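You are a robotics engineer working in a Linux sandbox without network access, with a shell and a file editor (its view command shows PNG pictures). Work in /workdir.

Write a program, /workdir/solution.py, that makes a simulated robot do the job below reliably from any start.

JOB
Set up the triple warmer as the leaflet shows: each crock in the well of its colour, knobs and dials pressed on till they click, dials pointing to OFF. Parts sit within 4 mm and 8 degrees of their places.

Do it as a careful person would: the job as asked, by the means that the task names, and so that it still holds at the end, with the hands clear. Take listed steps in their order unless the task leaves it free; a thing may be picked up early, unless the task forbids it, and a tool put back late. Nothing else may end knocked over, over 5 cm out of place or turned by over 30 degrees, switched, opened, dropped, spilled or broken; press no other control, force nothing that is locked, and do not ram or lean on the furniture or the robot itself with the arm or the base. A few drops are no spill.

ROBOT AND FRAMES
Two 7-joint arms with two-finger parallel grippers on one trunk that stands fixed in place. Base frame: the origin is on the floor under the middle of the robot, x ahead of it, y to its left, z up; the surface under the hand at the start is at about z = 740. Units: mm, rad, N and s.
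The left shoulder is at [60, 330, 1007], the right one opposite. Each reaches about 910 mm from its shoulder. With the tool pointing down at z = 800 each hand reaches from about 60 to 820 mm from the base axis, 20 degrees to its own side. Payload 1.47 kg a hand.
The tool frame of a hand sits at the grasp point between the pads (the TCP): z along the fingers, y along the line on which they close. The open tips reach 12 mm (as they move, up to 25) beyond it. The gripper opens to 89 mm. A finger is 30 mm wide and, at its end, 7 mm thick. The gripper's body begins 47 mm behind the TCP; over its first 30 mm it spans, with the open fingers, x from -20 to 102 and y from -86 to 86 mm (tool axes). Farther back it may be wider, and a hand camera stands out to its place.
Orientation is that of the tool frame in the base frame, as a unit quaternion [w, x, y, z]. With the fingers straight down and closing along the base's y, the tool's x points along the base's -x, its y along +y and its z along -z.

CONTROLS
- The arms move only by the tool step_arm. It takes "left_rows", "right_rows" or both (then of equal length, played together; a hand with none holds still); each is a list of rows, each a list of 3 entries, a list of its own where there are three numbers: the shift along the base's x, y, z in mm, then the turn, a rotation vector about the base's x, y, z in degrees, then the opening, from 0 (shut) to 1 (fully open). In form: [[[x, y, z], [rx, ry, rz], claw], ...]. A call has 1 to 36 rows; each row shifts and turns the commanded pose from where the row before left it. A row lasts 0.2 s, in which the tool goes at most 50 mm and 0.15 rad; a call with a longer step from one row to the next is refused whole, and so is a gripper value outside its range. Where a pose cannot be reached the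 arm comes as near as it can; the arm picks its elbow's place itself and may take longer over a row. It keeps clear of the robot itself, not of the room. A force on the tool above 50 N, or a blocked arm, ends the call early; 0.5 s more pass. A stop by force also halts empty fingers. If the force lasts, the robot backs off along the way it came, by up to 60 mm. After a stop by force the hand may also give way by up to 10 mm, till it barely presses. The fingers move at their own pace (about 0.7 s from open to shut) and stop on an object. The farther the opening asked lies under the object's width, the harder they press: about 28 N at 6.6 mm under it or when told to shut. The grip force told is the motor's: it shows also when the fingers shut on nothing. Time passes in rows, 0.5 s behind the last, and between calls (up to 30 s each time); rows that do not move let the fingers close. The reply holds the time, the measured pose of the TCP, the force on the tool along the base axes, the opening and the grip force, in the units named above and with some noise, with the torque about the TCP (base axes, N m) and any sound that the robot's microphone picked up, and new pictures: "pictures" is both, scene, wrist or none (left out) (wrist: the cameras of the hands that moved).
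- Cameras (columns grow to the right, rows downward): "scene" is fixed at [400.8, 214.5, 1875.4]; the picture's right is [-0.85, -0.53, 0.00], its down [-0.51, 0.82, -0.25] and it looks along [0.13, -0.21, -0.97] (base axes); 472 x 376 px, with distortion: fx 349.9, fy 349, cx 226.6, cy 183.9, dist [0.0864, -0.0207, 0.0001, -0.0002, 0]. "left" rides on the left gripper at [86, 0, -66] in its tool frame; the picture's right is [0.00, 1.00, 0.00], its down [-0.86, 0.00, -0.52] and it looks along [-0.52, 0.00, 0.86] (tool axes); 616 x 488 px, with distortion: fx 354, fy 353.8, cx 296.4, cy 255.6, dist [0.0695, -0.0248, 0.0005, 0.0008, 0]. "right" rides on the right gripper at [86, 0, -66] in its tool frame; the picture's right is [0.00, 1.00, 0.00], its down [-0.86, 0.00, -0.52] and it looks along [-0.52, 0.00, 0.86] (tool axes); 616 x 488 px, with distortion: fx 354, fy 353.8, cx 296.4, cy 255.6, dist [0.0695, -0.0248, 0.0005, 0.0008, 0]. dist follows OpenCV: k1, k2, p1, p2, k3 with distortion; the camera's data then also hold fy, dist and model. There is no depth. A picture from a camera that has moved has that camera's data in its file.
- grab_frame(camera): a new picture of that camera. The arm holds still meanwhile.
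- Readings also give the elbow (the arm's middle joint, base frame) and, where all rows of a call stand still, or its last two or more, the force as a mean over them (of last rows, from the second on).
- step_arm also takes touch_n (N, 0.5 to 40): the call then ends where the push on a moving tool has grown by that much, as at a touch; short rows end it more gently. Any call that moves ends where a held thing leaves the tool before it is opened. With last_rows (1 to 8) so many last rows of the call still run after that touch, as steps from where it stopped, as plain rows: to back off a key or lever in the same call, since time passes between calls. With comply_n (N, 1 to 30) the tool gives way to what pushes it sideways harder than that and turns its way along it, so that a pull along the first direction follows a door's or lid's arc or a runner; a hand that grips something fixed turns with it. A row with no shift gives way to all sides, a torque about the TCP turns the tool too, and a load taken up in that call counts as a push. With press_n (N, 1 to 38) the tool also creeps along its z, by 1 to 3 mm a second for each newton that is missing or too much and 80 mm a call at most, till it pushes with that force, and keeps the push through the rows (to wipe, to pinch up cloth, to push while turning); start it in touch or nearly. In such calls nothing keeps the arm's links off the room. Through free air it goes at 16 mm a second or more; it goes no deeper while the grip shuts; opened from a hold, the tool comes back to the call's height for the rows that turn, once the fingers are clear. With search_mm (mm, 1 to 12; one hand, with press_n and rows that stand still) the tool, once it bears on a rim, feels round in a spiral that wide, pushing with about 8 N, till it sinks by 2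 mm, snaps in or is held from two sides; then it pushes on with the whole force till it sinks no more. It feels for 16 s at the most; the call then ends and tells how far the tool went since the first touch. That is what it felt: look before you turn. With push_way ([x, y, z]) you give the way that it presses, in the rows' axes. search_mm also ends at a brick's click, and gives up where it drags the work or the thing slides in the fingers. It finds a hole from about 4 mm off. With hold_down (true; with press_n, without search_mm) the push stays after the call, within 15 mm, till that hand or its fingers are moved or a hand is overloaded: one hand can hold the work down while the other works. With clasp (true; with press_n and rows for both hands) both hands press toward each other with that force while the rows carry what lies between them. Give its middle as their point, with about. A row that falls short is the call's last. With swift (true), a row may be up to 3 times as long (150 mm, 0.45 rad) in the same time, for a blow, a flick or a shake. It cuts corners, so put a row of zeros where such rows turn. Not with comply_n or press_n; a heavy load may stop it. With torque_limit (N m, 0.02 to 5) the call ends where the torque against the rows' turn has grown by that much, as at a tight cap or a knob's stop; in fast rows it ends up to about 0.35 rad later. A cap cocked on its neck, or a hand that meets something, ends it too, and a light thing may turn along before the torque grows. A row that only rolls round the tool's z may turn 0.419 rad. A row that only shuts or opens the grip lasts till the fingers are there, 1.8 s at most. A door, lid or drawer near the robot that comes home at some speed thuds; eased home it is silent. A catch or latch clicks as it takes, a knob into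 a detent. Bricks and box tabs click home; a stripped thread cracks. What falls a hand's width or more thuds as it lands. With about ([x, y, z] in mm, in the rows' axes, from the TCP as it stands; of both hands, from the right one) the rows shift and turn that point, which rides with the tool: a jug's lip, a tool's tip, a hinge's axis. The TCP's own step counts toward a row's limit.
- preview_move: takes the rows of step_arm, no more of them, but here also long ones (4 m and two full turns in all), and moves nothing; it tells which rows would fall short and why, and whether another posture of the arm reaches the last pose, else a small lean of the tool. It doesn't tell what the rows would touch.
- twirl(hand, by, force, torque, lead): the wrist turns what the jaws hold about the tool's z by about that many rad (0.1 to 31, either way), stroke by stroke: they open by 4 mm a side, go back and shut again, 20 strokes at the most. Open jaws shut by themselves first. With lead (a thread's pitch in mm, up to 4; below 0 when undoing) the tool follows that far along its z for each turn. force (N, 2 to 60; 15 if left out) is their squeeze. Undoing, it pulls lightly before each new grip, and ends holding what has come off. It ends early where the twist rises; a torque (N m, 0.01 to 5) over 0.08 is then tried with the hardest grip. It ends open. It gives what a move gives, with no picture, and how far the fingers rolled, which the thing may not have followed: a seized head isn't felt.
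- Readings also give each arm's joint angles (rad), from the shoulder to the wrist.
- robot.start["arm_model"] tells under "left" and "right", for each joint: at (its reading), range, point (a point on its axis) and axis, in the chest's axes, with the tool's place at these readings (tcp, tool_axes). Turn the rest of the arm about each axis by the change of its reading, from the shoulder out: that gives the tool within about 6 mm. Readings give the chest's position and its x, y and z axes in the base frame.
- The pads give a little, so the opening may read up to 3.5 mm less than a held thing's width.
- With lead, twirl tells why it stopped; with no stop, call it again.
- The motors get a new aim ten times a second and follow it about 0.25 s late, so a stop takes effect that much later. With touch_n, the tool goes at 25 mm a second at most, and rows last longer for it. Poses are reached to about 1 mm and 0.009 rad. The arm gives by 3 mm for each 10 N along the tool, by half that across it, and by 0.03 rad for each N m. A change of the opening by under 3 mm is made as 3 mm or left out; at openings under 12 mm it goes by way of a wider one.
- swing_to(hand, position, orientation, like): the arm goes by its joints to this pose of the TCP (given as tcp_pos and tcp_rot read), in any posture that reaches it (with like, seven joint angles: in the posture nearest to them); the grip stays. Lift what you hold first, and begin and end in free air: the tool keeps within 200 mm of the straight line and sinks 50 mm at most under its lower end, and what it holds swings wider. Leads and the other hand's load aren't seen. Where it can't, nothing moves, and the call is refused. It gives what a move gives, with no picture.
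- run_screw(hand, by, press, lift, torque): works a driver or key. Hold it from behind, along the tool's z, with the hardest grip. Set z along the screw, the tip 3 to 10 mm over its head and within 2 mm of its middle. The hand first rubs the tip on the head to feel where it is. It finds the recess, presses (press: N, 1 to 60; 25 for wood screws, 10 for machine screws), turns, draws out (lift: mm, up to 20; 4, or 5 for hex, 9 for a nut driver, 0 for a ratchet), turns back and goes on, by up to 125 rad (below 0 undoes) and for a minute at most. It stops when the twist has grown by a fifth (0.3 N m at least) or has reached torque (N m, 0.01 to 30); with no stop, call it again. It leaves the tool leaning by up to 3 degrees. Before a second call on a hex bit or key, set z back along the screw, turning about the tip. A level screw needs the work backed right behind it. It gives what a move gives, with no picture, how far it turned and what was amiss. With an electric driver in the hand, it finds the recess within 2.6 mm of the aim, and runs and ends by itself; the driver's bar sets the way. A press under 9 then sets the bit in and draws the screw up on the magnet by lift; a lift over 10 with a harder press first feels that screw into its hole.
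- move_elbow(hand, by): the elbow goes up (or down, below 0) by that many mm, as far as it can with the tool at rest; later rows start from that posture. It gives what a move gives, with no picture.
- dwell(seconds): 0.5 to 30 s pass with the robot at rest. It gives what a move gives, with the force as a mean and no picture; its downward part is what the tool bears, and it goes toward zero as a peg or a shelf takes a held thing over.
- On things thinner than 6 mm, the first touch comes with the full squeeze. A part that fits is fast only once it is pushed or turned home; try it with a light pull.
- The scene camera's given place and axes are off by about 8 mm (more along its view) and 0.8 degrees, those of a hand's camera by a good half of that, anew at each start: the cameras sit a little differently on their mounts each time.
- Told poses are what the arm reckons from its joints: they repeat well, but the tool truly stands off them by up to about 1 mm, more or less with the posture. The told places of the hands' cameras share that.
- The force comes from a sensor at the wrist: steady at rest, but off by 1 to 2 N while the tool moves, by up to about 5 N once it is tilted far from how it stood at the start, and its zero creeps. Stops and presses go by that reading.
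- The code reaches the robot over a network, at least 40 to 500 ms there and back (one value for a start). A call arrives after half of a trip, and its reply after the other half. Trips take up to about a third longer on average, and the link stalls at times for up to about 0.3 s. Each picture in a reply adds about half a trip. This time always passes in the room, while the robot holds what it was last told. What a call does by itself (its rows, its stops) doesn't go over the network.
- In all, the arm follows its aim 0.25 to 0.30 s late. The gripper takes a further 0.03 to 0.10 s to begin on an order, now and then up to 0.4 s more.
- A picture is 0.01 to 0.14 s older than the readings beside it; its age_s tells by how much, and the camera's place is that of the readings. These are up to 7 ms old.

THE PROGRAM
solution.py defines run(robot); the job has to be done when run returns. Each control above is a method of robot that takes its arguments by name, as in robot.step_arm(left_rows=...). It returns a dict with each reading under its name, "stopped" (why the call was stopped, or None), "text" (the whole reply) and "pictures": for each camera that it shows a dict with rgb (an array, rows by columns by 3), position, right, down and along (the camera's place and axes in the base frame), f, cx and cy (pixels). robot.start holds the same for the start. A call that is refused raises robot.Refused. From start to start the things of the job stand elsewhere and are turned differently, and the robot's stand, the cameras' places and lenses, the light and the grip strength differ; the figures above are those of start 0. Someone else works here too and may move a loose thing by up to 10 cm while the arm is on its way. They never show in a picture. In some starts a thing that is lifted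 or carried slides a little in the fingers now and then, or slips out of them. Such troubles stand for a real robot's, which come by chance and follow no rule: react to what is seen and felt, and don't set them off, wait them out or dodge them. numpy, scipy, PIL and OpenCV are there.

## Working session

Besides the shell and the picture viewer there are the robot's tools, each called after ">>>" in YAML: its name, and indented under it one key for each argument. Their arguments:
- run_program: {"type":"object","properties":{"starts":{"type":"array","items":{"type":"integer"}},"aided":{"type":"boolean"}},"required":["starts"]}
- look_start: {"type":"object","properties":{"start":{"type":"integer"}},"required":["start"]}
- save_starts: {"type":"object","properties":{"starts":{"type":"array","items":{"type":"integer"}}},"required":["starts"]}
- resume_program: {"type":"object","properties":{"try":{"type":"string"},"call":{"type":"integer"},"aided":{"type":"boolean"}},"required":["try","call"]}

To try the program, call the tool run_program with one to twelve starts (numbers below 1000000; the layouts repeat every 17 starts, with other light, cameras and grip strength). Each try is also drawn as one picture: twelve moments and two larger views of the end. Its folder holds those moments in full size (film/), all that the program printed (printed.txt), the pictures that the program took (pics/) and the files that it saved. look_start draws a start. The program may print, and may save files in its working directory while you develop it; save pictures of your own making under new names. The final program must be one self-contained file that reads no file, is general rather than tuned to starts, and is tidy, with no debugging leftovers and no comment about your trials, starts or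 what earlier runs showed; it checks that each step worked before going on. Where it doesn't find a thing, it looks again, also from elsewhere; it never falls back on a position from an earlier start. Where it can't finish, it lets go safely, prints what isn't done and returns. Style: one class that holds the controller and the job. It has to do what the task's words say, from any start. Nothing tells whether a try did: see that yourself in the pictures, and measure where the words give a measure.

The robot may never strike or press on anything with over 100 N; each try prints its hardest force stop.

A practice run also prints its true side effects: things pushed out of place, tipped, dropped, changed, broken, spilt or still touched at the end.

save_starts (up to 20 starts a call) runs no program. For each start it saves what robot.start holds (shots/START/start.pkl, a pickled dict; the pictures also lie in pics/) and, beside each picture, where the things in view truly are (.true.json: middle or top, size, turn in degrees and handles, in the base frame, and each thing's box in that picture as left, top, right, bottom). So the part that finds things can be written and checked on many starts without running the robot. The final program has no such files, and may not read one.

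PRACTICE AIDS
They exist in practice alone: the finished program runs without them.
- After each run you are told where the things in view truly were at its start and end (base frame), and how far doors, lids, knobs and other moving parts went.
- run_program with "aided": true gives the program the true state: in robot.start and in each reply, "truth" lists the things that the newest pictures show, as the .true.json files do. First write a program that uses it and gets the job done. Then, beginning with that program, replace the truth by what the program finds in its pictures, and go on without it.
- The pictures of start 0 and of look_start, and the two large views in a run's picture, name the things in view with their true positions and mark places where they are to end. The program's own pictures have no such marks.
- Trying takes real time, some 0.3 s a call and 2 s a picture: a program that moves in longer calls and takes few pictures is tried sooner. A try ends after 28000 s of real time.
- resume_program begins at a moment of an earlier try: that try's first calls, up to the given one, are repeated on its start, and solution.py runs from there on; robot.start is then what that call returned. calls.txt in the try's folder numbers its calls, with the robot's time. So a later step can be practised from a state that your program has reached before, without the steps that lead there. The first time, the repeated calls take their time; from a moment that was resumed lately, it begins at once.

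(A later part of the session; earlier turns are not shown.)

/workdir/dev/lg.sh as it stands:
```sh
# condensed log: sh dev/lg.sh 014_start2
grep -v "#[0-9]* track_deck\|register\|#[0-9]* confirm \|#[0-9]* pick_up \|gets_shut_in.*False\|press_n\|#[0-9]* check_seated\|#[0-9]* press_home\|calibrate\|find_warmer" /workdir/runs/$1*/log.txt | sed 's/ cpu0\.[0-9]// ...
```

>>> run_program:
  starts: [149,150,151,152,153,154,155,156,157,158,159,160]

```text
start 149: the program ran to its end; ended at 895 s after 560 calls; force stops 0; side effects: none; picture: runs/046_start149/film.png
truly, at the start (base frame, mm): triple warmer middle [505.0, -8.0, 780.0], turned -90.0 degrees; small red crock middle [463.0, 277.0, 787.0], turned -90.0 degrees; small lid middle [328.0, -389.0, 764.0], turned -173.0 degrees; lid rest middle [322.0, 105.0, 792.0], turned -91.0 degrees; small cream crock middle [560.0, 414.0, 787.0], turned 83.0 degrees; small lid middle [464.0, -521.0, 759.0], turned -175.0 degrees; lid rest middle [320.0, 20.0, 792.0], turned -91.0 degrees; small green crock middle [341.0, 359.0, 787.0], turned 87.0 degrees; small lid middle [653.0, -454.0, 760.0], turned -117.0 degrees; lid rest middle [319.0, -65.0, 792.0], turned -91.0 degrees; spoon cup middle [283.0, -181.0, 781.0], turned -127.0 degrees; lid knob middle [425.0, -360.0, 763.0], turned 125.0 degrees; grey dial middle [557.0, 281.0, 759.0], turned 33.0 degrees; lid knob middle [442.0, -296.0, 763.0], turned -121.0 degrees; grey dial middle [431.0, 461.0, 749.0], turned 40.0 degrees; lid knob middle [522.0, -257.0, 763.0], turned -30.0 degrees
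truly, at the end (base frame, mm): triple warmer middle [505.0, -8.0, 780.0], turned -90.0 degrees; small red crock middle [519.0, 113.0, 799.0], turned -35.0 degrees; small lid middle [519.0, 113.0, 844.0], turned 135.0 degrees; lid rest middle [586.0, 112.0, 830.0], turned -90.0 degrees; small cream crock middle [518.0, -8.0, 799.0], turned 150.0 degrees; small lid middle [518.0, -128.0, 844.0], turned -65.0 degrees; lid rest middle [586.0, -8.0, 830.0], turned -90.0 degrees; small green crock middle [518.0, -128.0, 799.0], turned -159.0 degrees; small lid middle [517.0, -9.0, 844.0], turned -7.0 degrees; lid rest middle [586.0, -128.0, 830.0], turned -90.0 degrees; spoon cup middle [443.0, -69.0, 814.0], turned -11.0 degrees; lid knob middle [518.0, -128.0, 858.0], turned 162.0 degrees; grey dial middle [436.0, -8.0, 817.0], turned -89.0 degrees; lid knob middle [517.0, -9.0, 858.0], turned 179.0 degrees; grey dial middle [436.0, 112.0, 817.0], turned -91.0 degrees; lid knob middle [519.0, 113.0, 858.0], turned -70.0 degrees
Setback: the lid slipped out of the fingers
The warmer is set up.

start 150: the program ran to its end; ended at 1074 s after 627 calls; force stops 0; side effects: none; picture: runs/046_start150/film.png
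truly, at the start (base frame, mm): triple warmer middle [655.0, 42.0, 780.0], turned -90.0 degrees; small red crock middle [583.0, 319.0, 787.0], turned -88.0 degrees; small lid middle [538.0, -455.0, 760.0], turned -177.0 degrees; lid rest middle [485.0, 167.0, 792.0], turned -90.0 degrees; small cream crock middle [789.0, 392.0, 777.0], turned -6.0 degrees; small lid middle [660.0, -290.0, 764.0], turned -14.0 degrees; lid rest middle [485.0, 82.0, 792.0], turned -90.0 degrees; small green crock middle [471.0, 415.0, 787.0], turned -88.0 degrees; small lid middle [704.0, -405.0, 763.0], turned 97.0 degrees; lid rest middle [485.0, -3.0, 792.0], turned -90.0 degrees; spoon cup middle [413.0, 11.0, 771.0], turned -70.0 degrees; lid knob middle [424.0, -197.0, 754.0], turned -147.0 degrees; grey dial middle [690.0, 508.0, 749.0], turned -158.0 degrees; lid knob middle [488.0, -186.0, 753.0], turned 51.0 degrees; grey dial middle [784.0, 197.0, 749.0], turned 148.0 degrees; lid knob middle [857.0, -239.0, 754.0], turned -169.0 degrees
truly, at the end (base frame, mm): triple warmer middle [655.0, 42.0, 780.0], turned -90.0 degrees; small red crock middle [667.0, 161.0, 799.0], turned 33.0 degrees; small lid middle [667.0, -78.0, 844.0], turned -35.0 degrees; lid rest middle [736.0, 162.0, 830.0], turned -91.0 degrees; small cream crock middle [667.0, 42.0, 799.0], turned -39.0 degrees; small lid middle [667.0, 161.0, 844.0], turned -41.0 degrees; lid rest middle [736.0, 42.0, 830.0], turned -90.0 degrees; small green crock middle [668.0, -78.0, 799.0], turned 50.0 degrees; small lid middle [666.0, 42.0, 844.0], turned -130.0 degrees; lid rest middle [736.0, -79.0, 830.0], turned -90.0 degrees; spoon cup middle [594.0, -18.0, 814.0], turned 73.0 degrees; lid knob middle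 [666.0, 42.0, 858.0], turned -113.0 degrees; grey dial middle [586.0, 162.0, 817.0], turned -90.0 degrees; lid knob middle [667.0, 161.0, 858.0], turned 171.0 degrees; grey dial middle [586.0, 42.0, 817.0], turned -89.0 degrees; lid knob middle [667.0, -78.0, 858.0], turned -108.0 degrees
The warmer is set up.

start 151: the program ran to its end; ended at 866 s after 557 calls; force stops 0; side effects: none; picture: runs/046_start151/film.png
truly, at the start (base frame, mm): triple warmer middle [570.0, -54.0, 780.0], turned -90.0 degrees; small red crock middle [501.0, 215.0, 787.0], turned 160.0 degrees; small lid middle [337.0, -460.0, 764.0], turned 19.0 degrees; lid rest middle [405.0, 63.0, 792.0], turned -96.0 degrees; small cream crock middle [665.0, 353.0, 787.0], turned -108.0 degrees; small lid middle [451.0, -321.0, 764.0], turned 89.0 degrees; lid rest middle [396.0, -22.0, 792.0], turned -96.0 degrees; small green crock middle [359.0, 352.0, 787.0], turned -170.0 degrees; small lid middle [660.0, -325.0, 761.0], turned 85.0 degrees; lid rest middle [387.0, -106.0, 792.0], turned -96.0 degrees; spoon cup middle [332.0, -262.0, 763.0], turned 169.0 degrees; lid knob middle [373.0, -365.0, 763.0], turned -100.0 degrees; grey dial middle [385.0, 232.0, 759.0], turned 36.0 degrees; lid knob middle [298.0, -289.0, 754.0], turned -120.0 degrees; grey dial middle [455.0, 407.0, 749.0], turned 55.0 degrees; lid knob middle [568.0, -546.0, 753.0], turned -69.0 degrees
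truly, at the end (base frame, mm): triple warmer middle [570.0, -54.0, 780.0], turned -90.0 degrees; small red crock middle [585.0, 66.0, 799.0], turned -95.0 degrees; small lid middle [583.0, -174.0, 844.0], turned 115.0 degrees; lid rest middle [653.0, 65.0, 830.0], turned -90.0 degrees; small cream crock middle [585.0, -54.0, 799.0], turned -136.0 degrees; small lid middle [584.0, -54.0, 844.0], turned -168.0 degrees; lid rest middle [652.0, -54.0, 830.0], turned -90.0 degrees; small green crock middle [583.0, -174.0, 799.0], turned -32.0 degrees; small lid middle [585.0, 65.0, 844.0], turned 111.0 degrees; lid rest middle [651.0, -175.0, 830.0], turned -90.0 degrees; spoon cup middle [507.0, -113.0, 814.0], turned -158.0 degrees; lid knob middle [584.0, -54.0, 858.0], turned 30.0 degrees; grey dial middle [500.0, -173.0, 817.0], turned -90.0 degrees; lid knob middle [585.0, 65.0, 858.0], turned 148.0 degrees; grey dial middle [502.0, 67.0, 817.0], turned -89.0 degrees; lid knob middle [583.0, -174.0, 858.0], turned 136.0 degrees
The warmer is set up.

start 152: the program ran to its end; ended at 1018 s after 535 calls; force stops 0; side effects: none; picture: runs/046_start152/film.png
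truly, at the start (base frame, mm): triple warmer middle [595.0, 38.0, 780.0], turned -91.0 degrees; small red crock middle [580.0, 315.0, 787.0], turned -88.0 degrees; small lid middle [426.0, -374.0, 764.0], turned -155.0 degrees; lid rest middle [435.0, 167.0, 792.0], turned -90.0 degrees; small cream crock middle [721.0, 407.0, 787.0], turned 149.0 degrees; small lid middle [580.0, -243.0, 764.0], turned -90.0 degrees; lid rest middle [435.0, 82.0, 792.0], turned -90.0 degrees; small green crock middle [454.0, 457.0, 787.0], turned -115.0 degrees; small lid middle [726.0, -413.0, 762.0], turned -161.0 degrees; lid rest middle [435.0, -3.0, 792.0], turned -90.0 degrees; spoon cup middle [372.0, 48.0, 771.0], turned -98.0 degrees; lid knob middle [737.0, -211.0, 763.0], turned -140.0 degrees; grey dial middle [594.0, 526.0, 749.0], turned 174.0 degrees; lid knob middle [622.0, -422.0, 753.0], turned 44.0 degrees; grey dial middle [438.0, 319.0, 759.0], turned -115.0 degrees; lid knob middle [743.0, -119.0, 753.0], turned -35.0 degrees
truly, at the end (base frame, mm): triple warmer middle [595.0, 38.0, 780.0], turned -91.0 degrees; small red crock middle [608.0, 159.0, 799.0], turned 1.0 degrees; small lid middle [607.0, 37.0, 844.0], turned 120.0 degrees; small cream crock middle [608.0, 37.0, 799.0], turned 168.0 degrees; small lid middle [607.0, 159.0, 844.0], turned -133.0 degrees; lid rest middle [676.0, 38.0, 830.0], turned -91.0 degrees; small green crock middle [607.0, -81.0, 799.0], turned 27.0 degrees; small lid middle [608.0, -82.0, 844.0], turned -176.0 degrees; lid rest middle [675.0, -82.0, 830.0], turned -91.0 degrees; spoon cup middle [532.0, -20.0, 814.0], turned -107.0 degrees; lid knob middle [607.0, 37.0, 858.0], turned -114.0 degrees; grey dial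 middle [527.0, 159.0, 817.0], turned -92.0 degrees; lid knob middle [608.0, -82.0, 858.0], turned -120.0 degrees; grey dial middle [526.0, 39.0, 817.0], turned -91.0 degrees; lid knob middle [607.0, 159.0, 858.0], turned -8.0 degrees; grey dial middle [525.0, -81.0, 817.0], turned -90.0 degrees
The warmer is set up.

start 153: the program ran to its end; ended at 940 s after 506 calls; force stops 0; side effects: none; picture: runs/046_start153/film.png
truly, at the start (base frame, mm): triple warmer middle [650.0, -117.0, 780.0], turned -91.0 degrees; small red crock middle [612.0, 185.0, 787.0], turned -93.0 degrees; small lid middle [465.0, -503.0, 764.0], turned 25.0 degrees; lid rest middle [485.0, 17.0, 792.0], turned -90.0 degrees; small cream crock middle [813.0, 241.0, 783.0], turned -118.0 degrees; small lid middle [605.0, -392.0, 764.0], turned -90.0 degrees; lid rest middle [485.0, -68.0, 792.0], turned -90.0 degrees; small green crock middle [496.0, 341.0, 787.0], turned -28.0 degrees; small lid middle [762.0, -460.0, 764.0], turned 74.0 degrees; lid rest middle [485.0, -153.0, 792.0], turned -90.0 degrees; spoon cup middle [426.0, -296.0, 771.0], turned -13.0 degrees; lid knob middle [647.0, -601.0, 753.0], turned -158.0 degrees; grey dial middle [415.0, 94.0, 749.0], turned -77.0 degrees; lid knob middle [591.0, -603.0, 753.0], turned 102.0 degrees; grey dial middle [594.0, 347.0, 759.0], turned -176.0 degrees; lid knob middle [685.0, -338.0, 763.0], turned 10.0 degrees
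truly, at the end (base frame, mm): triple warmer middle [650.0, -117.0, 780.0], turned -91.0 degrees; small red crock middle [666.0, 2.0, 799.0], turned -35.0 degrees; small lid middle [657.0, -238.0, 844.0], turned -176.0 degrees; lid rest middle [734.0, 2.0, 830.0], turned -91.0 degrees; small cream crock middle [664.0, -118.0, 799.0], turned -119.0 degrees; small lid middle [665.0, 1.0, 844.0], turned -141.0 degrees; lid rest middle [731.0, -119.0, 830.0], turned -91.0 degrees; small green crock middle [659.0, -238.0, 799.0], turned -153.0 degrees; small lid middle [662.0, -118.0, 844.0], turned 59.0 degrees; lid rest middle [728.0, -239.0, 830.0], turned -91.0 degrees; spoon cup middle [586.0, -175.0, 814.0], turned 65.0 degrees; lid knob middle [657.0, -238.0, 858.0], turned 126.0 degrees; grey dial middle [584.0, 5.0, 817.0], turned -94.0 degrees; lid knob middle [665.0, 1.0, 858.0], turned -60.0 degrees; grey dial middle [581.0, -115.0, 817.0], turned -93.0 degrees; slotted board middle [485.0, -108.0, 751.0], turned -90.0 degrees
The warmer is set up.

start 154: the program ran to its end; ended at 931 s after 558 calls; force stops 0; side effects: none; picture: runs/046_start154/film.png
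truly, at the start (base frame, mm): triple warmer middle [505.0, -8.0, 780.0], turned -90.0 degrees; small red crock middle [454.0, 270.0, 787.0], turned -91.0 degrees; small lid middle [395.0, -455.0, 763.0], turned -44.0 degrees; lid rest middle [335.0, 117.0, 792.0], turned -90.0 degrees; small cream crock middle [601.0, 409.0, 787.0], turned -170.0 degrees; small lid middle [491.0, -277.0, 764.0], turned -85.0 degrees; lid rest middle [335.0, 32.0, 792.0], turned -90.0 degrees; small green crock middle [317.0, 351.0, 787.0], turned 26.0 degrees; small lid middle [606.0, -387.0, 764.0], turned -113.0 degrees; lid rest middle [335.0, -53.0, 792.0], turned -90.0 degrees; spoon cup middle [368.0, -132.0, 781.0], turned 38.0 degrees; lid knob middle [378.0, -298.0, 763.0], turned 71.0 degrees; grey dial middle [310.0, 240.0, 759.0], turned -62.0 degrees; lid knob middle [555.0, -482.0, 753.0], turned 146.0 degrees; grey dial middle [381.0, 472.0, 749.0], turned 144.0 degrees; lid knob middle [380.0, -246.0, 763.0], turned -40.0 degrees
truly, at the end (base frame, mm): triple warmer middle [505.0, -8.0, 780.0], turned -90.0 degrees; small red crock middle [518.0, 112.0, 799.0], turned -140.0 degrees; small lid middle [517.0, -128.0, 844.0], turned -30.0 degrees; lid rest middle [586.0, 113.0, 830.0], turned -90.0 degrees; small cream crock middle [517.0, -9.0, 799.0], turned -91.0 degrees; small lid middle [517.0, 111.0, 844.0], turned 36.0 degrees; lid rest middle [586.0, -9.0, 830.0], turned -90.0 degrees; small green crock middle [518.0, -128.0, 799.0], turned 136.0 degrees; small lid middle [515.0, -9.0, 844.0], turned 63.0 degrees; lid rest middle [586.0, -128.0, 830.0], turned -90.0 degrees; spoon cup middle [443.0, -69.0, 814.0], turned -178.0 degrees; lid knob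 middle [515.0, -9.0, 858.0], turned 6.0 degrees; grey dial middle [436.0, -128.0, 817.0], turned -89.0 degrees; lid knob middle [517.0, -128.0, 858.0], turned -173.0 degrees; lid knob middle [517.0, 111.0, 858.0], turned -51.0 degrees; grey dial middle [436.0, -8.0, 817.0], turned -89.0 degrees
Setback: the fingers didn't close on the dial as they should
Setback: the dial isn't where it was
The warmer is set up.

start 155: the program ran to its end; ended at 1171 s after 704 calls; force stops 0; side effects: none; picture: runs/046_start155/film.png
truly, at the start (base frame, mm): triple warmer middle [605.0, -58.0, 780.0], turned -90.0 degrees; small red crock middle [405.0, 210.0, 787.0], turned -66.0 degrees; small lid middle [383.0, -455.0, 764.0], turned 147.0 degrees; lid rest middle [435.0, 67.0, 792.0], turned -90.0 degrees; small cream crock middle [747.0, 342.0, 783.0], turned 12.0 degrees; small lid middle [534.0, -316.0, 764.0], turned 84.0 degrees; lid rest middle [435.0, -18.0, 792.0], turned -90.0 degrees; small green crock middle [428.0, 431.0, 783.0], turned 10.0 degrees; small lid middle [627.0, -545.0, 760.0], turned 123.0 degrees; lid rest middle [435.0, -103.0, 792.0], turned -90.0 degrees; spoon cup middle [422.0, -283.0, 766.0], turned -180.0 degrees; lid knob middle [391.0, -301.0, 763.0], turned 91.0 degrees; grey dial middle [500.0, 341.0, 759.0], turned -104.0 degrees; lid knob middle [752.0, -436.0, 753.0], turned -101.0 degrees; grey dial middle [678.0, 433.0, 756.0], turned 51.0 degrees; lid knob middle [701.0, -353.0, 763.0], turned 176.0 degrees
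truly, at the end (base frame, mm): triple warmer middle [605.0, -58.0, 780.0], turned -90.0 degrees; small red crock middle [619.0, 62.0, 799.0], turned 168.0 degrees; small lid middle [617.0, -57.0, 844.0], turned -66.0 degrees; lid rest middle [686.0, 63.0, 830.0], turned -90.0 degrees; small cream crock middle [618.0, -57.0, 799.0], turned -27.0 degrees; small lid middle [618.0, 61.0, 844.0], turned -153.0 degrees; lid rest middle [687.0, -57.0, 830.0], turned -90.0 degrees; small green crock middle [618.0, -178.0, 799.0], turned -125.0 degrees; small lid middle [618.0, -179.0, 844.0], turned 37.0 degrees; lid rest middle [687.0, -177.0, 830.0], turned -90.0 degrees; spoon cup middle [543.0, -118.0, 814.0], turned 153.0 degrees; lid knob middle [617.0, -57.0, 858.0], turned -136.0 degrees; lid knob middle [618.0, -179.0, 858.0], turned -2.0 degrees; grey dial middle [536.0, 62.0, 817.0], turned -93.0 degrees; lid knob middle [618.0, 61.0, 858.0], turned 134.0 degrees; grey dial middle [536.0, -178.0, 817.0], turned -90.0 degrees
Setback: the red dial doesn't sit right
Setback: the green knob doesn't go in
The warmer is set up.

start 156: the program ran to its end; ended at 994 s after 535 calls; force stops 0; side effects: none; picture: runs/046_start156/film.png
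truly, at the start (base frame, mm): triple warmer middle [503.0, -109.0, 780.0], turned -90.0 degrees; small red crock middle [314.0, 148.0, 787.0], turned -137.0 degrees; small lid middle [314.0, -456.0, 764.0], turned -178.0 degrees; lid rest middle [311.0, 9.0, 792.0], turned -88.0 degrees; small cream crock middle [588.0, 233.0, 787.0], turned 94.0 degrees; small lid middle [457.0, -387.0, 764.0], turned -90.0 degrees; lid rest middle [315.0, -76.0, 792.0], turned -88.0 degrees; small green crock middle [348.0, 375.0, 783.0], turned 14.0 degrees; small lid middle [650.0, -469.0, 760.0], turned 77.0 degrees; lid rest middle [319.0, -161.0, 792.0], turned -88.0 degrees; spoon cup middle [267.0, -344.0, 771.0], turned -92.0 degrees; lid knob middle [266.0, -549.0, 753.0], turned 166.0 degrees; grey dial middle [523.0, 373.0, 749.0], turned -42.0 degrees; lid knob middle [447.0, -612.0, 753.0], turned -95.0 degrees; grey dial middle [596.0, 370.0, 749.0], turned -28.0 degrees; lid knob middle [545.0, -516.0, 763.0], turned -23.0 degrees
truly, at the end (base frame, mm): triple warmer middle [503.0, -109.0, 780.0], turned -90.0 degrees; small red crock middle [516.0, 11.0, 799.0], turned -158.0 degrees; small lid middle [516.0, -230.0, 844.0], turned 151.0 degrees; lid rest middle [584.0, 11.0, 830.0], turned -90.0 degrees; small cream crock middle [516.0, -109.0, 799.0], turned -178.0 degrees; small lid middle [515.0, 11.0, 844.0], turned -137.0 degrees; lid rest middle [584.0, -108.0, 830.0], turned -90.0 degrees; small green crock middle [517.0, -229.0, 799.0], turned -132.0 degrees; small lid middle [515.0, -110.0, 844.0], turned -177.0 degrees; lid rest middle [585.0, -229.0, 830.0], turned -90.0 degrees; spoon cup middle [442.0, -170.0, 814.0], turned -136.0 degrees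; lid knob middle [516.0, -230.0, 858.0], turned -53.0 degrees; grey dial middle [434.0, -109.0, 817.0], turned -90.0 degrees; lid knob middle [515.0, -110.0, 858.0], turned -7.0 degrees; grey dial middle [434.0, 11.0, 817.0], turned -90.0 degrees; lid knob middle [515.0, 11.0, 858.0], turned 26.0 degrees
The warmer is set up.

start 157: the program ran to its end; ended at 871 s after 540 calls; force stops 0; side effects: none; picture: runs/046_start157/film.png
truly, at the start (base frame, mm): triple warmer middle [655.0, 92.0, 780.0], turned -90.0 degrees; small red crock middle [605.0, 377.0, 787.0], turned -90.0 degrees; small lid middle [545.0, -368.0, 764.0], turned -85.0 degrees; lid rest middle [468.0, 214.0, 792.0], turned -89.0 degrees; small cream crock middle [786.0, 477.0, 785.0], turned -28.0 degrees; small lid middle [615.0, -175.0, 764.0], turned -160.0 degrees; lid rest middle [469.0, 129.0, 792.0], turned -89.0 degrees; small green crock middle [501.0, 572.0, 783.0], turned 27.0 degrees; small lid middle [745.0, -285.0, 764.0], turned -3.0 degrees; lid rest middle [470.0, 44.0, 792.0], turned -89.0 degrees; spoon cup middle [455.0, -268.0, 781.0], turned -115.0 degrees; lid knob middle [474.0, -159.0, 763.0], turned 142.0 degrees; grey dial middle [650.0, 572.0, 749.0], turned 4.0 degrees; lid knob middle [420.0, -379.0, 753.0], turned 156.0 degrees; grey dial middle [758.0, 350.0, 759.0], turned 143.0 degrees; lid knob middle [789.0, -24.0, 753.0], turned 2.0 degrees
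truly, at the end (base frame, mm): triple warmer middle [654.0, 92.0, 780.0], turned -90.0 degrees; small red crock middle [667.0, 213.0, 799.0], turned -80.0 degrees; small lid middle [665.0, -29.0, 844.0], turned 38.0 degrees; lid rest middle [736.0, 212.0, 830.0], turned -90.0 degrees; small cream crock middle [666.0, 93.0, 799.0], turned 16.0 degrees; small lid middle [665.0, 212.0, 844.0], turned -83.0 degrees; lid rest middle [735.0, 92.0, 830.0], turned -89.0 degrees; small green crock middle [666.0, -29.0, 799.0], turned -103.0 degrees; small lid middle [665.0, 93.0, 844.0], turned 86.0 degrees; lid rest middle [736.0, -28.0, 830.0], turned -90.0 degrees; spoon cup middle [592.0, 31.0, 814.0], turned 126.0 degrees; lid knob middle [665.0, 212.0, 858.0], turned -84.0 degrees; grey dial middle [585.0, 212.0, 817.0], turned -91.0 degrees; lid knob middle [665.0, -29.0, 858.0], turned -49.0 degrees; grey dial middle [585.0, 92.0, 817.0], turned -91.0 degrees; lid knob middle [665.0, 93.0, 858.0], turned 148.0 degrees
The warmer is set up.

start 158: the program ran to its end; ended at 1032 s after 667 calls; force stops 0; side effects: none; picture: runs/046_start158/film.png
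truly, at the start (base frame, mm): triple warmer middle [605.0, 92.0, 780.0], turned -90.0 degrees; small red crock middle [609.0, 372.0, 787.0], turned 159.0 degrees; small lid middle [425.0, -317.0, 764.0], turned 169.0 degrees; lid rest middle [420.0, 217.0, 792.0], turned -90.0 degrees; small cream crock middle [642.0, 598.0, 783.0], turned 162.0 degrees; small lid middle [588.0, -240.0, 764.0], turned 80.0 degrees; lid rest middle [420.0, 132.0, 792.0], turned -90.0 degrees; small green crock middle [455.0, 557.0, 787.0], turned 74.0 degrees; small lid middle [682.0, -366.0, 762.0], turned 89.0 degrees; lid rest middle [420.0, 47.0, 792.0], turned -90.0 degrees; spoon cup middle [386.0, -22.0, 781.0], turned -14.0 degrees; lid knob middle [596.0, -397.0, 753.0], turned -61.0 degrees; grey dial middle [401.0, 380.0, 759.0], turned 117.0 degrees; lid knob middle [450.0, -98.0, 755.0], turned -138.0 degrees; grey dial middle [718.0, 328.0, 755.0], turned 171.0 degrees; lid knob middle [682.0, -203.0, 763.0], turned -87.0 degrees
truly, at the end (base frame, mm): triple warmer middle [605.0, 92.0, 780.0], turned -90.0 degrees; small red crock middle [617.0, 213.0, 799.0], turned 148.0 degrees; small lid middle [618.0, -28.0, 844.0], turned 130.0 degrees; lid rest middle [686.0, 212.0, 830.0], turned -90.0 degrees; small cream crock middle [617.0, 91.0, 799.0], turned 83.0 degrees; small lid middle [616.0, 214.0, 844.0], turned 172.0 degrees; lid rest middle [686.0, 92.0, 830.0], turned -90.0 degrees; small green crock middle [619.0, -28.0, 799.0], turned -106.0 degrees; small lid middle [617.0, 91.0, 844.0], turned -134.0 degrees; lid rest middle [686.0, -27.0, 830.0], turned -90.0 degrees; spoon cup middle [542.0, 33.0, 814.0], turned 113.0 degrees; lid knob middle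 [618.0, -28.0, 858.0], turned -73.0 degrees; grey dial middle [536.0, 92.0, 817.0], turned -90.0 degrees; lid knob middle [616.0, 214.0, 858.0], turned 128.0 degrees; grey dial middle [536.0, -28.0, 817.0], turned -89.0 degrees; lid knob middle [617.0, 91.0, 858.0], turned -146.0 degrees
Setback: the lid has moved
Setback: the lid isn't where it was
Setback: the lid slipped out of the fingers
The warmer is set up.

start 159: the program ran to its end; ended at 2419 s after 1063 calls; force stops 0; side effects: tw cup on the floor; picture: runs/046_start159/film.png
truly, at the start (base frame, mm): triple warmer middle [664.0, -4.0, 780.0], turned -94.0 degrees; small red crock middle [774.0, 309.0, 784.0], turned 100.0 degrees; small lid middle [530.0, -512.0, 754.0], turned -29.0 degrees; lid rest middle [491.0, 114.0, 792.0], turned -91.0 degrees; small cream crock middle [702.0, 507.0, 783.0], turned -23.0 degrees; small lid middle [493.0, -297.0, 764.0], turned 24.0 degrees; lid rest middle [490.0, 29.0, 792.0], turned -91.0 degrees; small green crock middle [480.0, 404.0, 787.0], turned -90.0 degrees; small lid middle [760.0, -447.0, 763.0], turned 13.0 degrees; lid rest middle [489.0, -56.0, 792.0], turned -91.0 degrees; spoon cup middle [397.0, -204.0, 756.0], turned -35.0 degrees; lid knob middle [784.0, -327.0, 753.0], turned 60.0 degrees; grey dial middle [449.0, 233.0, 757.0], turned -149.0 degrees; lid knob middle [666.0, -296.0, 763.0], turned 92.0 degrees; grey dial middle [498.0, 491.0, 749.0], turned -118.0 degrees; lid knob middle [752.0, -257.0, 763.0], turned -82.0 degrees
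truly, at the end (base frame, mm): triple warmer middle [664.0, -4.0, 780.0], turned -94.0 degrees; small red crock middle [684.0, 116.0, 799.0], turned 139.0 degrees; small lid middle [670.0, -126.0, 844.0], turned 77.0 degrees; lid rest middle [753.0, 111.0, 830.0], turned -94.0 degrees; small cream crock middle [678.0, -4.0, 799.0], turned -113.0 degrees; small lid middle [682.0, 116.0, 844.0], turned 138.0 degrees; lid rest middle [745.0, -9.0, 830.0], turned -94.0 degrees; small green crock middle [670.0, -125.0, 799.0], turned 116.0 degrees; small lid middle [677.0, -5.0, 844.0], turned 23.0 degrees; lid rest middle [737.0, -128.0, 830.0], turned -94.0 degrees; spoon cup middle [382.0, -165.0, 17.0], turned -41.0 degrees; lid knob middle [670.0, -126.0, 858.0], turned 124.0 degrees; grey dial middle [587.0, -119.0, 817.0], turned -95.0 degrees; lid knob middle [677.0, -5.0, 858.0], turned 33.0 degrees; lid knob middle [682.0, 116.0, 858.0], turned -102.0 degrees; grey dial middle [595.0, 1.0, 817.0], turned -94.0 degrees
Setback: the crock isn't where it was
Setback: the cup slipped out of the fingers
Setback: the cup wasn't found again
Setback: the cup wasn't found again
Not done: red dial, cup

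start 160: the program ran to its end; ended at 1438 s after 773 calls; force stops 0; side effects: none; picture: runs/046_start160/film.png
truly, at the start (base frame, mm): triple warmer middle [608.0, -103.0, 780.0], turned -90.0 degrees; small red crock middle [555.0, 177.0, 787.0], turned -90.0 degrees; small lid middle [432.0, -531.0, 764.0], turned -72.0 degrees; lid rest middle [435.0, 17.0, 792.0], turned -90.0 degrees; small cream crock middle [699.0, 282.0, 787.0], turned 134.0 degrees; small lid middle [503.0, -380.0, 764.0], turned -86.0 degrees; lid rest middle [435.0, -68.0, 792.0], turned -90.0 degrees; small green crock middle [447.0, 376.0, 783.0], turned 114.0 degrees; small lid middle [621.0, -382.0, 764.0], turned -99.0 degrees; lid rest middle [435.0, -153.0, 792.0], turned -90.0 degrees; spoon cup middle [538.0, -523.0, 781.0], turned -43.0 degrees; lid knob middle [574.0, -636.0, 753.0], turned 141.0 degrees; grey dial middle [557.0, 380.0, 749.0], turned -3.0 degrees; lid knob middle [366.0, -331.0, 753.0], turned 57.0 degrees; grey dial middle [566.0, 330.0, 759.0], turned -111.0 degrees; lid knob middle [642.0, -595.0, 753.0], turned -17.0 degrees
truly, at the end (base frame, mm): triple warmer middle [608.0, -103.0, 780.0], turned -90.0 degrees; small red crock middle [621.0, 17.0, 799.0], turned -75.0 degrees; small lid middle [618.0, -105.0, 844.0], turned -104.0 degrees; lid rest middle [690.0, 16.0, 830.0], turned -91.0 degrees; small cream crock middle [619.0, -105.0, 799.0], turned 135.0 degrees; small lid middle [620.0, 17.0, 844.0], turned 41.0 degrees; lid rest middle [687.0, -104.0, 831.0], turned -90.0 degrees; small green crock middle [619.0, -223.0, 799.0], turned 2.0 degrees; small lid middle [618.0, -222.0, 844.0], turned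 -135.0 degrees; lid rest middle [688.0, -223.0, 830.0], turned -90.0 degrees; spoon cup middle [545.0, -163.0, 814.0], turned 74.0 degrees; lid knob middle [618.0, -222.0, 858.0], turned -48.0 degrees; grey dial middle [540.0, 17.0, 817.0], turned -90.0 degrees; lid knob middle [620.0, 17.0, 858.0], turned -23.0 degrees; grey dial middle [539.0, -103.0, 817.0], turned -89.0 degrees; lid knob middle [618.0, -105.0, 858.0], turned 40.0 degrees
Setback: the red dial doesn't sit right
Setback: the crock slipped out of the fingers
Setback: the lid slipped out of the fingers
Setback: the lid slipped out of the fingers
Setback: the lid slipped out of the fingers
The warmer is set up.
```

```bash
cd /workdir && python dev/an.py 046 330; grep -c leant runs/046*/log.txt | grep -v ":0"; sh dev/lg.sh 046_start159 230 | grep -v "sits_in\|see_load\|measure" | sed -n 1,75p
```

```text
046_start149 #72 relay(dial t0 c2.6); #91 green-rest:3taps; #146 red-rest:2taps; !pick_up the lid slipped out of the fingers; cpu84
046_start150 #68 relay(dial t0 c2.7); #404 red-knob:2taps; #449 relay(knob t77 c2.4); #507 relay(knob t75 cNone); #523 comb(knob); #538 relay(knob t76 c6.8); #558 relay(knob t79 c2.4); cpu137
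046_start151 #66 green-rest:3taps; #122 red-rest:2taps; #229 red-dial:cost11.9; REFUSED; REFUSED; REFUSED; #469 green-knob:4taps; #515 relay(cup t76 c3.9); cpu81
046_start152 #66 relay(dial t0 c1.2); #476 green-knob:2taps; cpu85
046_start153 #241 green-crock:cost5.3; #241 green-crock:2taps; #273 cream-crock:cost4.6; cpu73
046_start154 #73 green-rest:2taps; !pick_up the fingers didn't close on the dial as they should; !measure the dial isn't where it was; #209 comb(dial); #494 green-knob:4taps; cpu91
046_start155 #82 green-rest:2taps; #161 relay(dial t35 c1.7); #248 relay(dial t32 c3.4); #291 BAD(red dial); #532 green-knob:15taps; #614 green-knob:5taps; #664 relay(cup t90 c2.4); cpu120
046_start156 #415 relay(knob t176 c3.7); #435 relay(knob t97 c3.4); cpu95
046_start157 #65 relay(knob t0 c3.5); #85 green-rest:2taps; #138 red-rest:2taps; #302 cream-crock:cost4.5; cpu83
046_start158 #161 relay(dial t25 c1.9); !confirm the lid has moved; !pick_up the lid has moved; !measure the lid isn't where it was; #408 comb(lid); !pick_up the lid slipped out of the fingers; #497 relay(knob t98 c1.9); #520 relay(knob t80 c2.2); #540 red-knob:3taps; cpu146
046_start159 #64 green-rest:2taps; #141 relay(dial t38 c1.4); !measure the crock isn't where it was; #206 comb(crock); #270 relay(dial t0 cNone); #308 relay(dial t0 cNone); #341 relay(dial t0 cNone); #373 relay(dial t0 cNone); #408 relay(dial t0 cNone); #439 relay(dial t0 cNone); #473 relay(dial t0 cNone); #507 relay(dial t0 cNone); #543 rel
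046_start160 #110 red-rest:2taps; #144 relay(dial t35 c1.5); #262 BAD(red dial); #368 comb(crock); !pick_up the lid slipped out of the fingers; !pick_up the lid slipped out of the fingers; !pick_up the lid slipped out of the fingers; #559 red-knob:5taps; #644 relay(knob t177 c3.8); #665 relay(knob t79 c2.2); cpu144; #720 cup:9taps
#60 effort_to_take rest<490.2 -56.9 752.0 t1.3 h180> -> 0.00141975958499003 
#60 effort_to_take knob<753.4 -256.9 747.6 t1.6 h-0> -> 0.24284940007620234 
#64 locate rest<490.0 -56.3 749.1 t0.0 h-180> [view25 view26] -> True 
#64 plan_seating rest<490.0 -56.3 749.1 t0.0 h-180> green rest -> move(right c0.6 lean10 w54 sp14 pick<488.5 -56.3 829.7 t170.0 h0> put<735.7 -128.6 868.0 t170.0 h-4>) 
   #78 T4 <737.0 -128.2 885.7 t169.6 h-4> F [-0.2 -0.6 -0.2] op 54.0 stop5
   #86 T4 <736.1 -128.0 867.1 t169.6 h-3> F [ 0.1 -0.7  0.2] op 54.0 stop13
#94 locate rest<490.8 29.2 749.4 t0.0 h-1> [view33 view34] -> True 
#94 plan_seating rest<490.8 29.2 749.4 t0.0 h-1> cream rest -> move(right c1.2 lean20 w54 sp14 pick<487.8 29.3 829.7 t160.0 h-1> put<742.8 -8.3 867.8 t160.0 h-4>) 
   #108 T4 <742.7 -8.8 867.2 t160.1 h-4> F [-0.2 -0.4  0.4] op 54.0 stop13
#116 locate rest<492.2 114.2 749.6 t0.0 h0> [view39 view40] -> True 
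#116 plan_seating rest<492.2 114.2 749.6 t0.0 h0> red rest -> move(left c0.9 lean10 w54 sp14 pick<490.7 114.1 830.3 t170.0 h0> put<751.7 111.3 868.2 t170.0 h-4>) 
   #130 T4 <751.1 111.2 867.9 t169.7 h-4> F [ 0.   0.7 -0.3] op 54.0 stop12
#141 locate dial<449.7 238.5 750.0 t38.0 h32> [view45 view46 view47] -> True 
#141 plan_seating dial<449.8 238.6 750.0 t38.1 h32> green dial ->  
#141 plan_relay dial<449.8 238.6 750.0 t38.1 h32> -> move(right c1.4 lean-20 w31 sp14 pick<449.9 219.4 773.9 t161.9 h91> put<589.4 -382.2 780.7 t160.0 h60>)  cpu7.4
   #154 T3 <589.6 -381.7 781.7 t160.3 h60> F [ 0.3 -0.3  0.5] op 30.7 stop8
#156 set_down <589.4 -382.2 780.7 t160.0 h60> ->  
#161 locate dial<590.1 -381.8 749.7 t0.0 h7> [view50 view51] -> True 
#161 plan_seating dial<590.1 -381.8 749.7 t0.0 h7> green dial -> move(right c0.9 lean0 w31 sp14 pick<590.1 -381.8 779.1 t180.0 h-78> put<588.0 -118.6 837.9 t180.0 h1>) 
   #175 T4 <588.5 -118.7 846.5 t179.6 h-1> F [-0.4 -0.4  0.1] op 30.7 stop5
   #184 T3 <578.0 -118.0 853.6 t172.0 h-4> F [ 0.1 -0.1  0.5] op 0.0 stop5
#194 locate dial<597.8 434.2 750.3 t0.0 h124> [view58 view59] -> True 
#206 comb crock [view60 view61 view62 view63 view64] [702.  508.3 782.8] -> [crock<604.5 521.3 740.3 t0.3 h2> s0.66]  cpu15.2
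#213 locate crock<604.7 521.1 740.2 t0.0 h5> [view65 view66 view67] -> True  cpu1.2
#213 find_again crock<604.7 521.1 740.2 t0.0 h5> ->   cpu17.9
#233 locate dial<498.5 491.6 740.7 t0.2 h63> [view73 view74 view75] -> True  cpu1.3
#233 find_again dial<498.5 491.6 740.7 t0.2 h63> ->   cpu3.3
#240 locate dial<597.8 434.5 750.4 t0.2 h124> [view76 view77 view78] -> True 
#240 plan_seating dial<597.8 434.4 750.5 t0.5 h124> cream dial -> move(left c1.0 lean0 w31 sp14 pick<595.6 428.0 779.9 t179.5 h71> put<590.2 -2.6 836.5 t180.0 h33>) 
   #254 T4 <590.0 -2.2 838.6 t179.4 h32> F [-0.4  1.4 -0.1] op 30.7 stop7
   #262 T3 <605.0 5.3 853.4 t172.0 h26> F [-0.6  1.4 -0.2] op 0.0 stop6
#270 locate dial<498.2 492.0 740.3 t0.2 h63> [view85 view86] -> True 
#270 plan_seating dial<498.2 492.0 740.3 t0.2 h63> red dial ->   cpu2.1
#270 plan_relay dial<498.2 492.0 740.3 t0.2 h63> ->   cpu15.0
#270 plan_shove dial<498.2 492.0 740.3 t0.2 h63> -> push(left <510.3 490.2 780.2 t150.0 h45> <490.5 512.7 780.2 t150.0 h45>)  cpu1.9
   #274 T3 <510.2 490.0 781.3 t150.4 h45> F [-0.3  1.4 -0.4] op 0.0 stop12
#280 shove dial<498.1 491.6 740.2 t0.2 h63> -> True  cpu2.2
#302 locate dial<481.1 512.9 740.0 t0.3 h63> [view93 view94 view95] -> True  cpu1.1
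#302 find_again dial<481.1 512.9 740.0 t0.3 h63> ->   cpu3.1
#308 locate dial<481.3 512.8 740.3 t0.2 h62> [view96 view97] -> True 
#308 plan_seating dial<481.3 512.8 740.3 t0.2 h62> red dial ->   cpu2.1
#308 plan_relay dial<481.3 512.8 740.3 t0.2 h62> ->   cpu14.3
#308 plan_shove dial<481.3 512.8 740.3 t0.2 h62> -> push(left <492.4 510.5 780.1 t150.0 h45> <489.1 519.9 780.1 t150.0 h45>)  cpu2.8
   #311 T3 <492.9 510.7 781.1 t149.6 h45> F [-0.3  1.9 -0.4] op 0.0 stop12
#314 shove dial<480.9 512.7 740.3 t0.2 h62> -> True  cpu3.1
#335 locate dial<479.3 521.2 740.4 t0.3 h62> [view104 view105 view106] -> True  cpu1.2
#335 find_again dial<479.3 521.2 740.4 t0.3 h62> ->   cpu3.1
#341 locate dial<479.3 521.0 740.5 t0.2 h63> [view107 view108] -> True 
#341 plan_seating dial<479.3 521.0 740.5 t0.2 h63> red dial ->   cpu2.1
#341 plan_relay dial<479.3 521.0 740.5 t0.2 h63> ->   cpu15.5
#341 plan_shove dial<479.3 521.0 740.5 t0.2 h63> -> push(left <455.7 544.5 775.3 t140.0 h34> <466.9 527.9 775.3 t140.0 h34>)  cpu1.3
#347 shove dial<479.1 521.0 740.4 t0.2 h63> -> True  cpu1.5
#367 locate dial<484.6 512.5 740.5 t0.2 h63> [view115 view116 view117] -> True  cpu1.1
#367 find_again dial<484.6 512.5 740.5 t0.2 h63> ->   cpu3.1
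#373 locate dial<484.7 512.6 740.6 t0.2 h63> [view118 view119] -> True 
#373 plan_seating dial<484.7 512.6 740.6 t0.2 h63> red dial ->   cpu2.4
#373 plan_relay dial<484.7 512.6 740.6 t0.2 h63> ->   cpu16.0
#373 plan_shove dial<484.7 512.6 740.6 t0.2 h63> -> push(left <497.1 511.1 780.5 t150.0 h45> <489.6 517.7 780.5 t150.0 h45>)  cpu3.0
   #377 T3 <497.4 510.1 781.4 t150.3 h45> F [-0.6  1.7  0.6] op 0.0 stop12
#381 shove dial<484.7 512.7 740.6 t0.2 h63> -> True  cpu3.3
#402 locate dial<477.9 518.7 740.6 t0.2 h63> [view126 view127 view128] -> True  cpu1.0
#402 find_again dial<477.9 518.7 740.6 t0.2 h63> ->   cpu2.8
#408 locate dial<477.8 518.4 740.8 t0.2 h63> [view129 view130] -> True 
#408 plan_seating dial<477.8 518.4 740.8 t0.2 h63> red dial ->   cpu2.2
#408 plan_relay dial<477.8 518.4 740.8 t0.2 h63> ->   cpu16.0
#408 plan_shove dial<477.8 518.4 740.8 t0.2 h63> -> push(left <439.2 531.9 775.3 t140.0 h34> <450.4 515.3 775.3 t140.0 h34>)  cpu1.2
#414 shove dial<477.6 518.6 740.8 t0.2 h63> -> True  cpu1.4
#433 locate dial<481.5 515.7 740.2 t0.1 h65> [view137 view138 view139] -> True  cpu1.1
#433 find_again dial<481.5 515.7 740.2 t0.1 h65> ->   cpu2.9
#439 locate dial<481.5 515.8 740.2 t0.2 h65> [view140 view141] -> True 
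#439 plan_seating dial<481.5 515.8 740.2 t0.2 h65> red dial ->   cpu2.1
#439 plan_relay dial<481.5 515.8 740.2 t0.2 h65> ->   cpu16.0
#439 plan_shove dial<481.5 515.8 740.2 t0.2 h65> -> push(left <478.5 515.3 784.1 t150.0 h-90> <488.3 517.3 784.1 t150.0 h-90>)  cpu3.5
   #443 T3 <478.9 515.4 786.5 t149.9 h-90> F [-1.   1.5  0.3] op 0.0 stop12
#446 shove dial<481.5 515.8 740.2 t0.2 h65> -> True  cpu3.8
```

```bash
cd /workdir && sh dev/lg.sh 046_start159 230 | grep -v "sits_in\|measure" | grep -n "cup" | head -14; sh dev/lg.sh 046_start159 230 | grep -A6 "plan_relay cup" | head -20;  grep -B3 -A3 "left the tool" runs/046_start159/calls.txt | cut -c1-300 | head -20
```

```text
160:#799 locate cup<415.6 -178.5 756.9 t91.3 h57> [view236 view237 view238] -> True 
161:#799 plan_seating cup<415.5 -178.5 756.9 t91.2 h56> cup ->  
162:#799 plan_relay cup<415.5 -178.5 756.9 t91.2 h56> -> move(right c5.2 lean-50 w34 sp14 pick<384.8 -221.7 772.3 t138.8 h55> put<518.1 -416.4 802.7 t130.0 h-60>)  cpu7.1
164:!! pick_up the cup slipped out of the fingers
165:#817 comb cup [view240 view241 view242 view243 view244] [ 385.9 -220.9  824.9] -> []  cpu6.7
166:#825 locate cup<592.3 -217.4 755.1 t89.8 h36> [view245 view246 view247] -> False 
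167:#832 locate cup<568.8 201.4 748.6 t10.4 h0> [view248 view249 view250] -> False 
168:#838 locate cup<452.0 203.3 748.6 t10.1 h0> [view251 view252 view253] -> False 
169:#851 comb cup [view254 view255 view256 view257 view258 view259] [ 619.8 -288.4  807.3] [265 290] -> []  cpu8.6
170:#864 comb cup [view260 view261 view262 view263 view264 view265] [619.8 281.6 807.3] [265 290] -> []  cpu8.6
171:#875 comb cup [view266 view267 view268 view269 view270] [ 541.5 -195.5  807.3] -> []  cpu7.1
172:#886 comb cup [view271 view272 view273 view274 view275] [555.1   4.  807.3] -> []  cpu7.7
173:#897 comb cup [view276 view277 view278 view279 view280] [ 741.1 -209.   807.3] -> []  cpu7.4
174:#909 comb cup [view281 view282 view283 view284 view285] [754.6  -9.5 807.3] -> []  cpu7.3
#799 plan_relay cup<415.5 -178.5 756.9 t91.2 h56> -> move(right c5.2 lean-50 w34 sp14 pick<384.8 -221.7 772.3 t138.8 h55> put<518.1 -416.4 802.7 t130.0 h-60>)  cpu7.1
   #807 {} <385.9 -220.9 824.9 t138.8 h55> F [ 0.3  0.6 -0.3] op 0.0 stopped in row 5 (right hand): the held thing left the tool; ['heard: thud']
!! pick_up the cup slipped out of the fingers
#817 comb cup [view240 view241 view242 view243 view244] [ 385.9 -220.9  824.9] -> []  cpu6.7
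#825 locate cup<592.3 -217.4 755.1 t89.8 h36> [view245 view246 view247] -> False 
#832 locate cup<568.8 201.4 748.6 t10.4 h0> [view248 view249 view250] -> False 
#838 locate cup<452.0 203.3 748.6 t10.1 h0> [view251 view252 view253] -> False 
```

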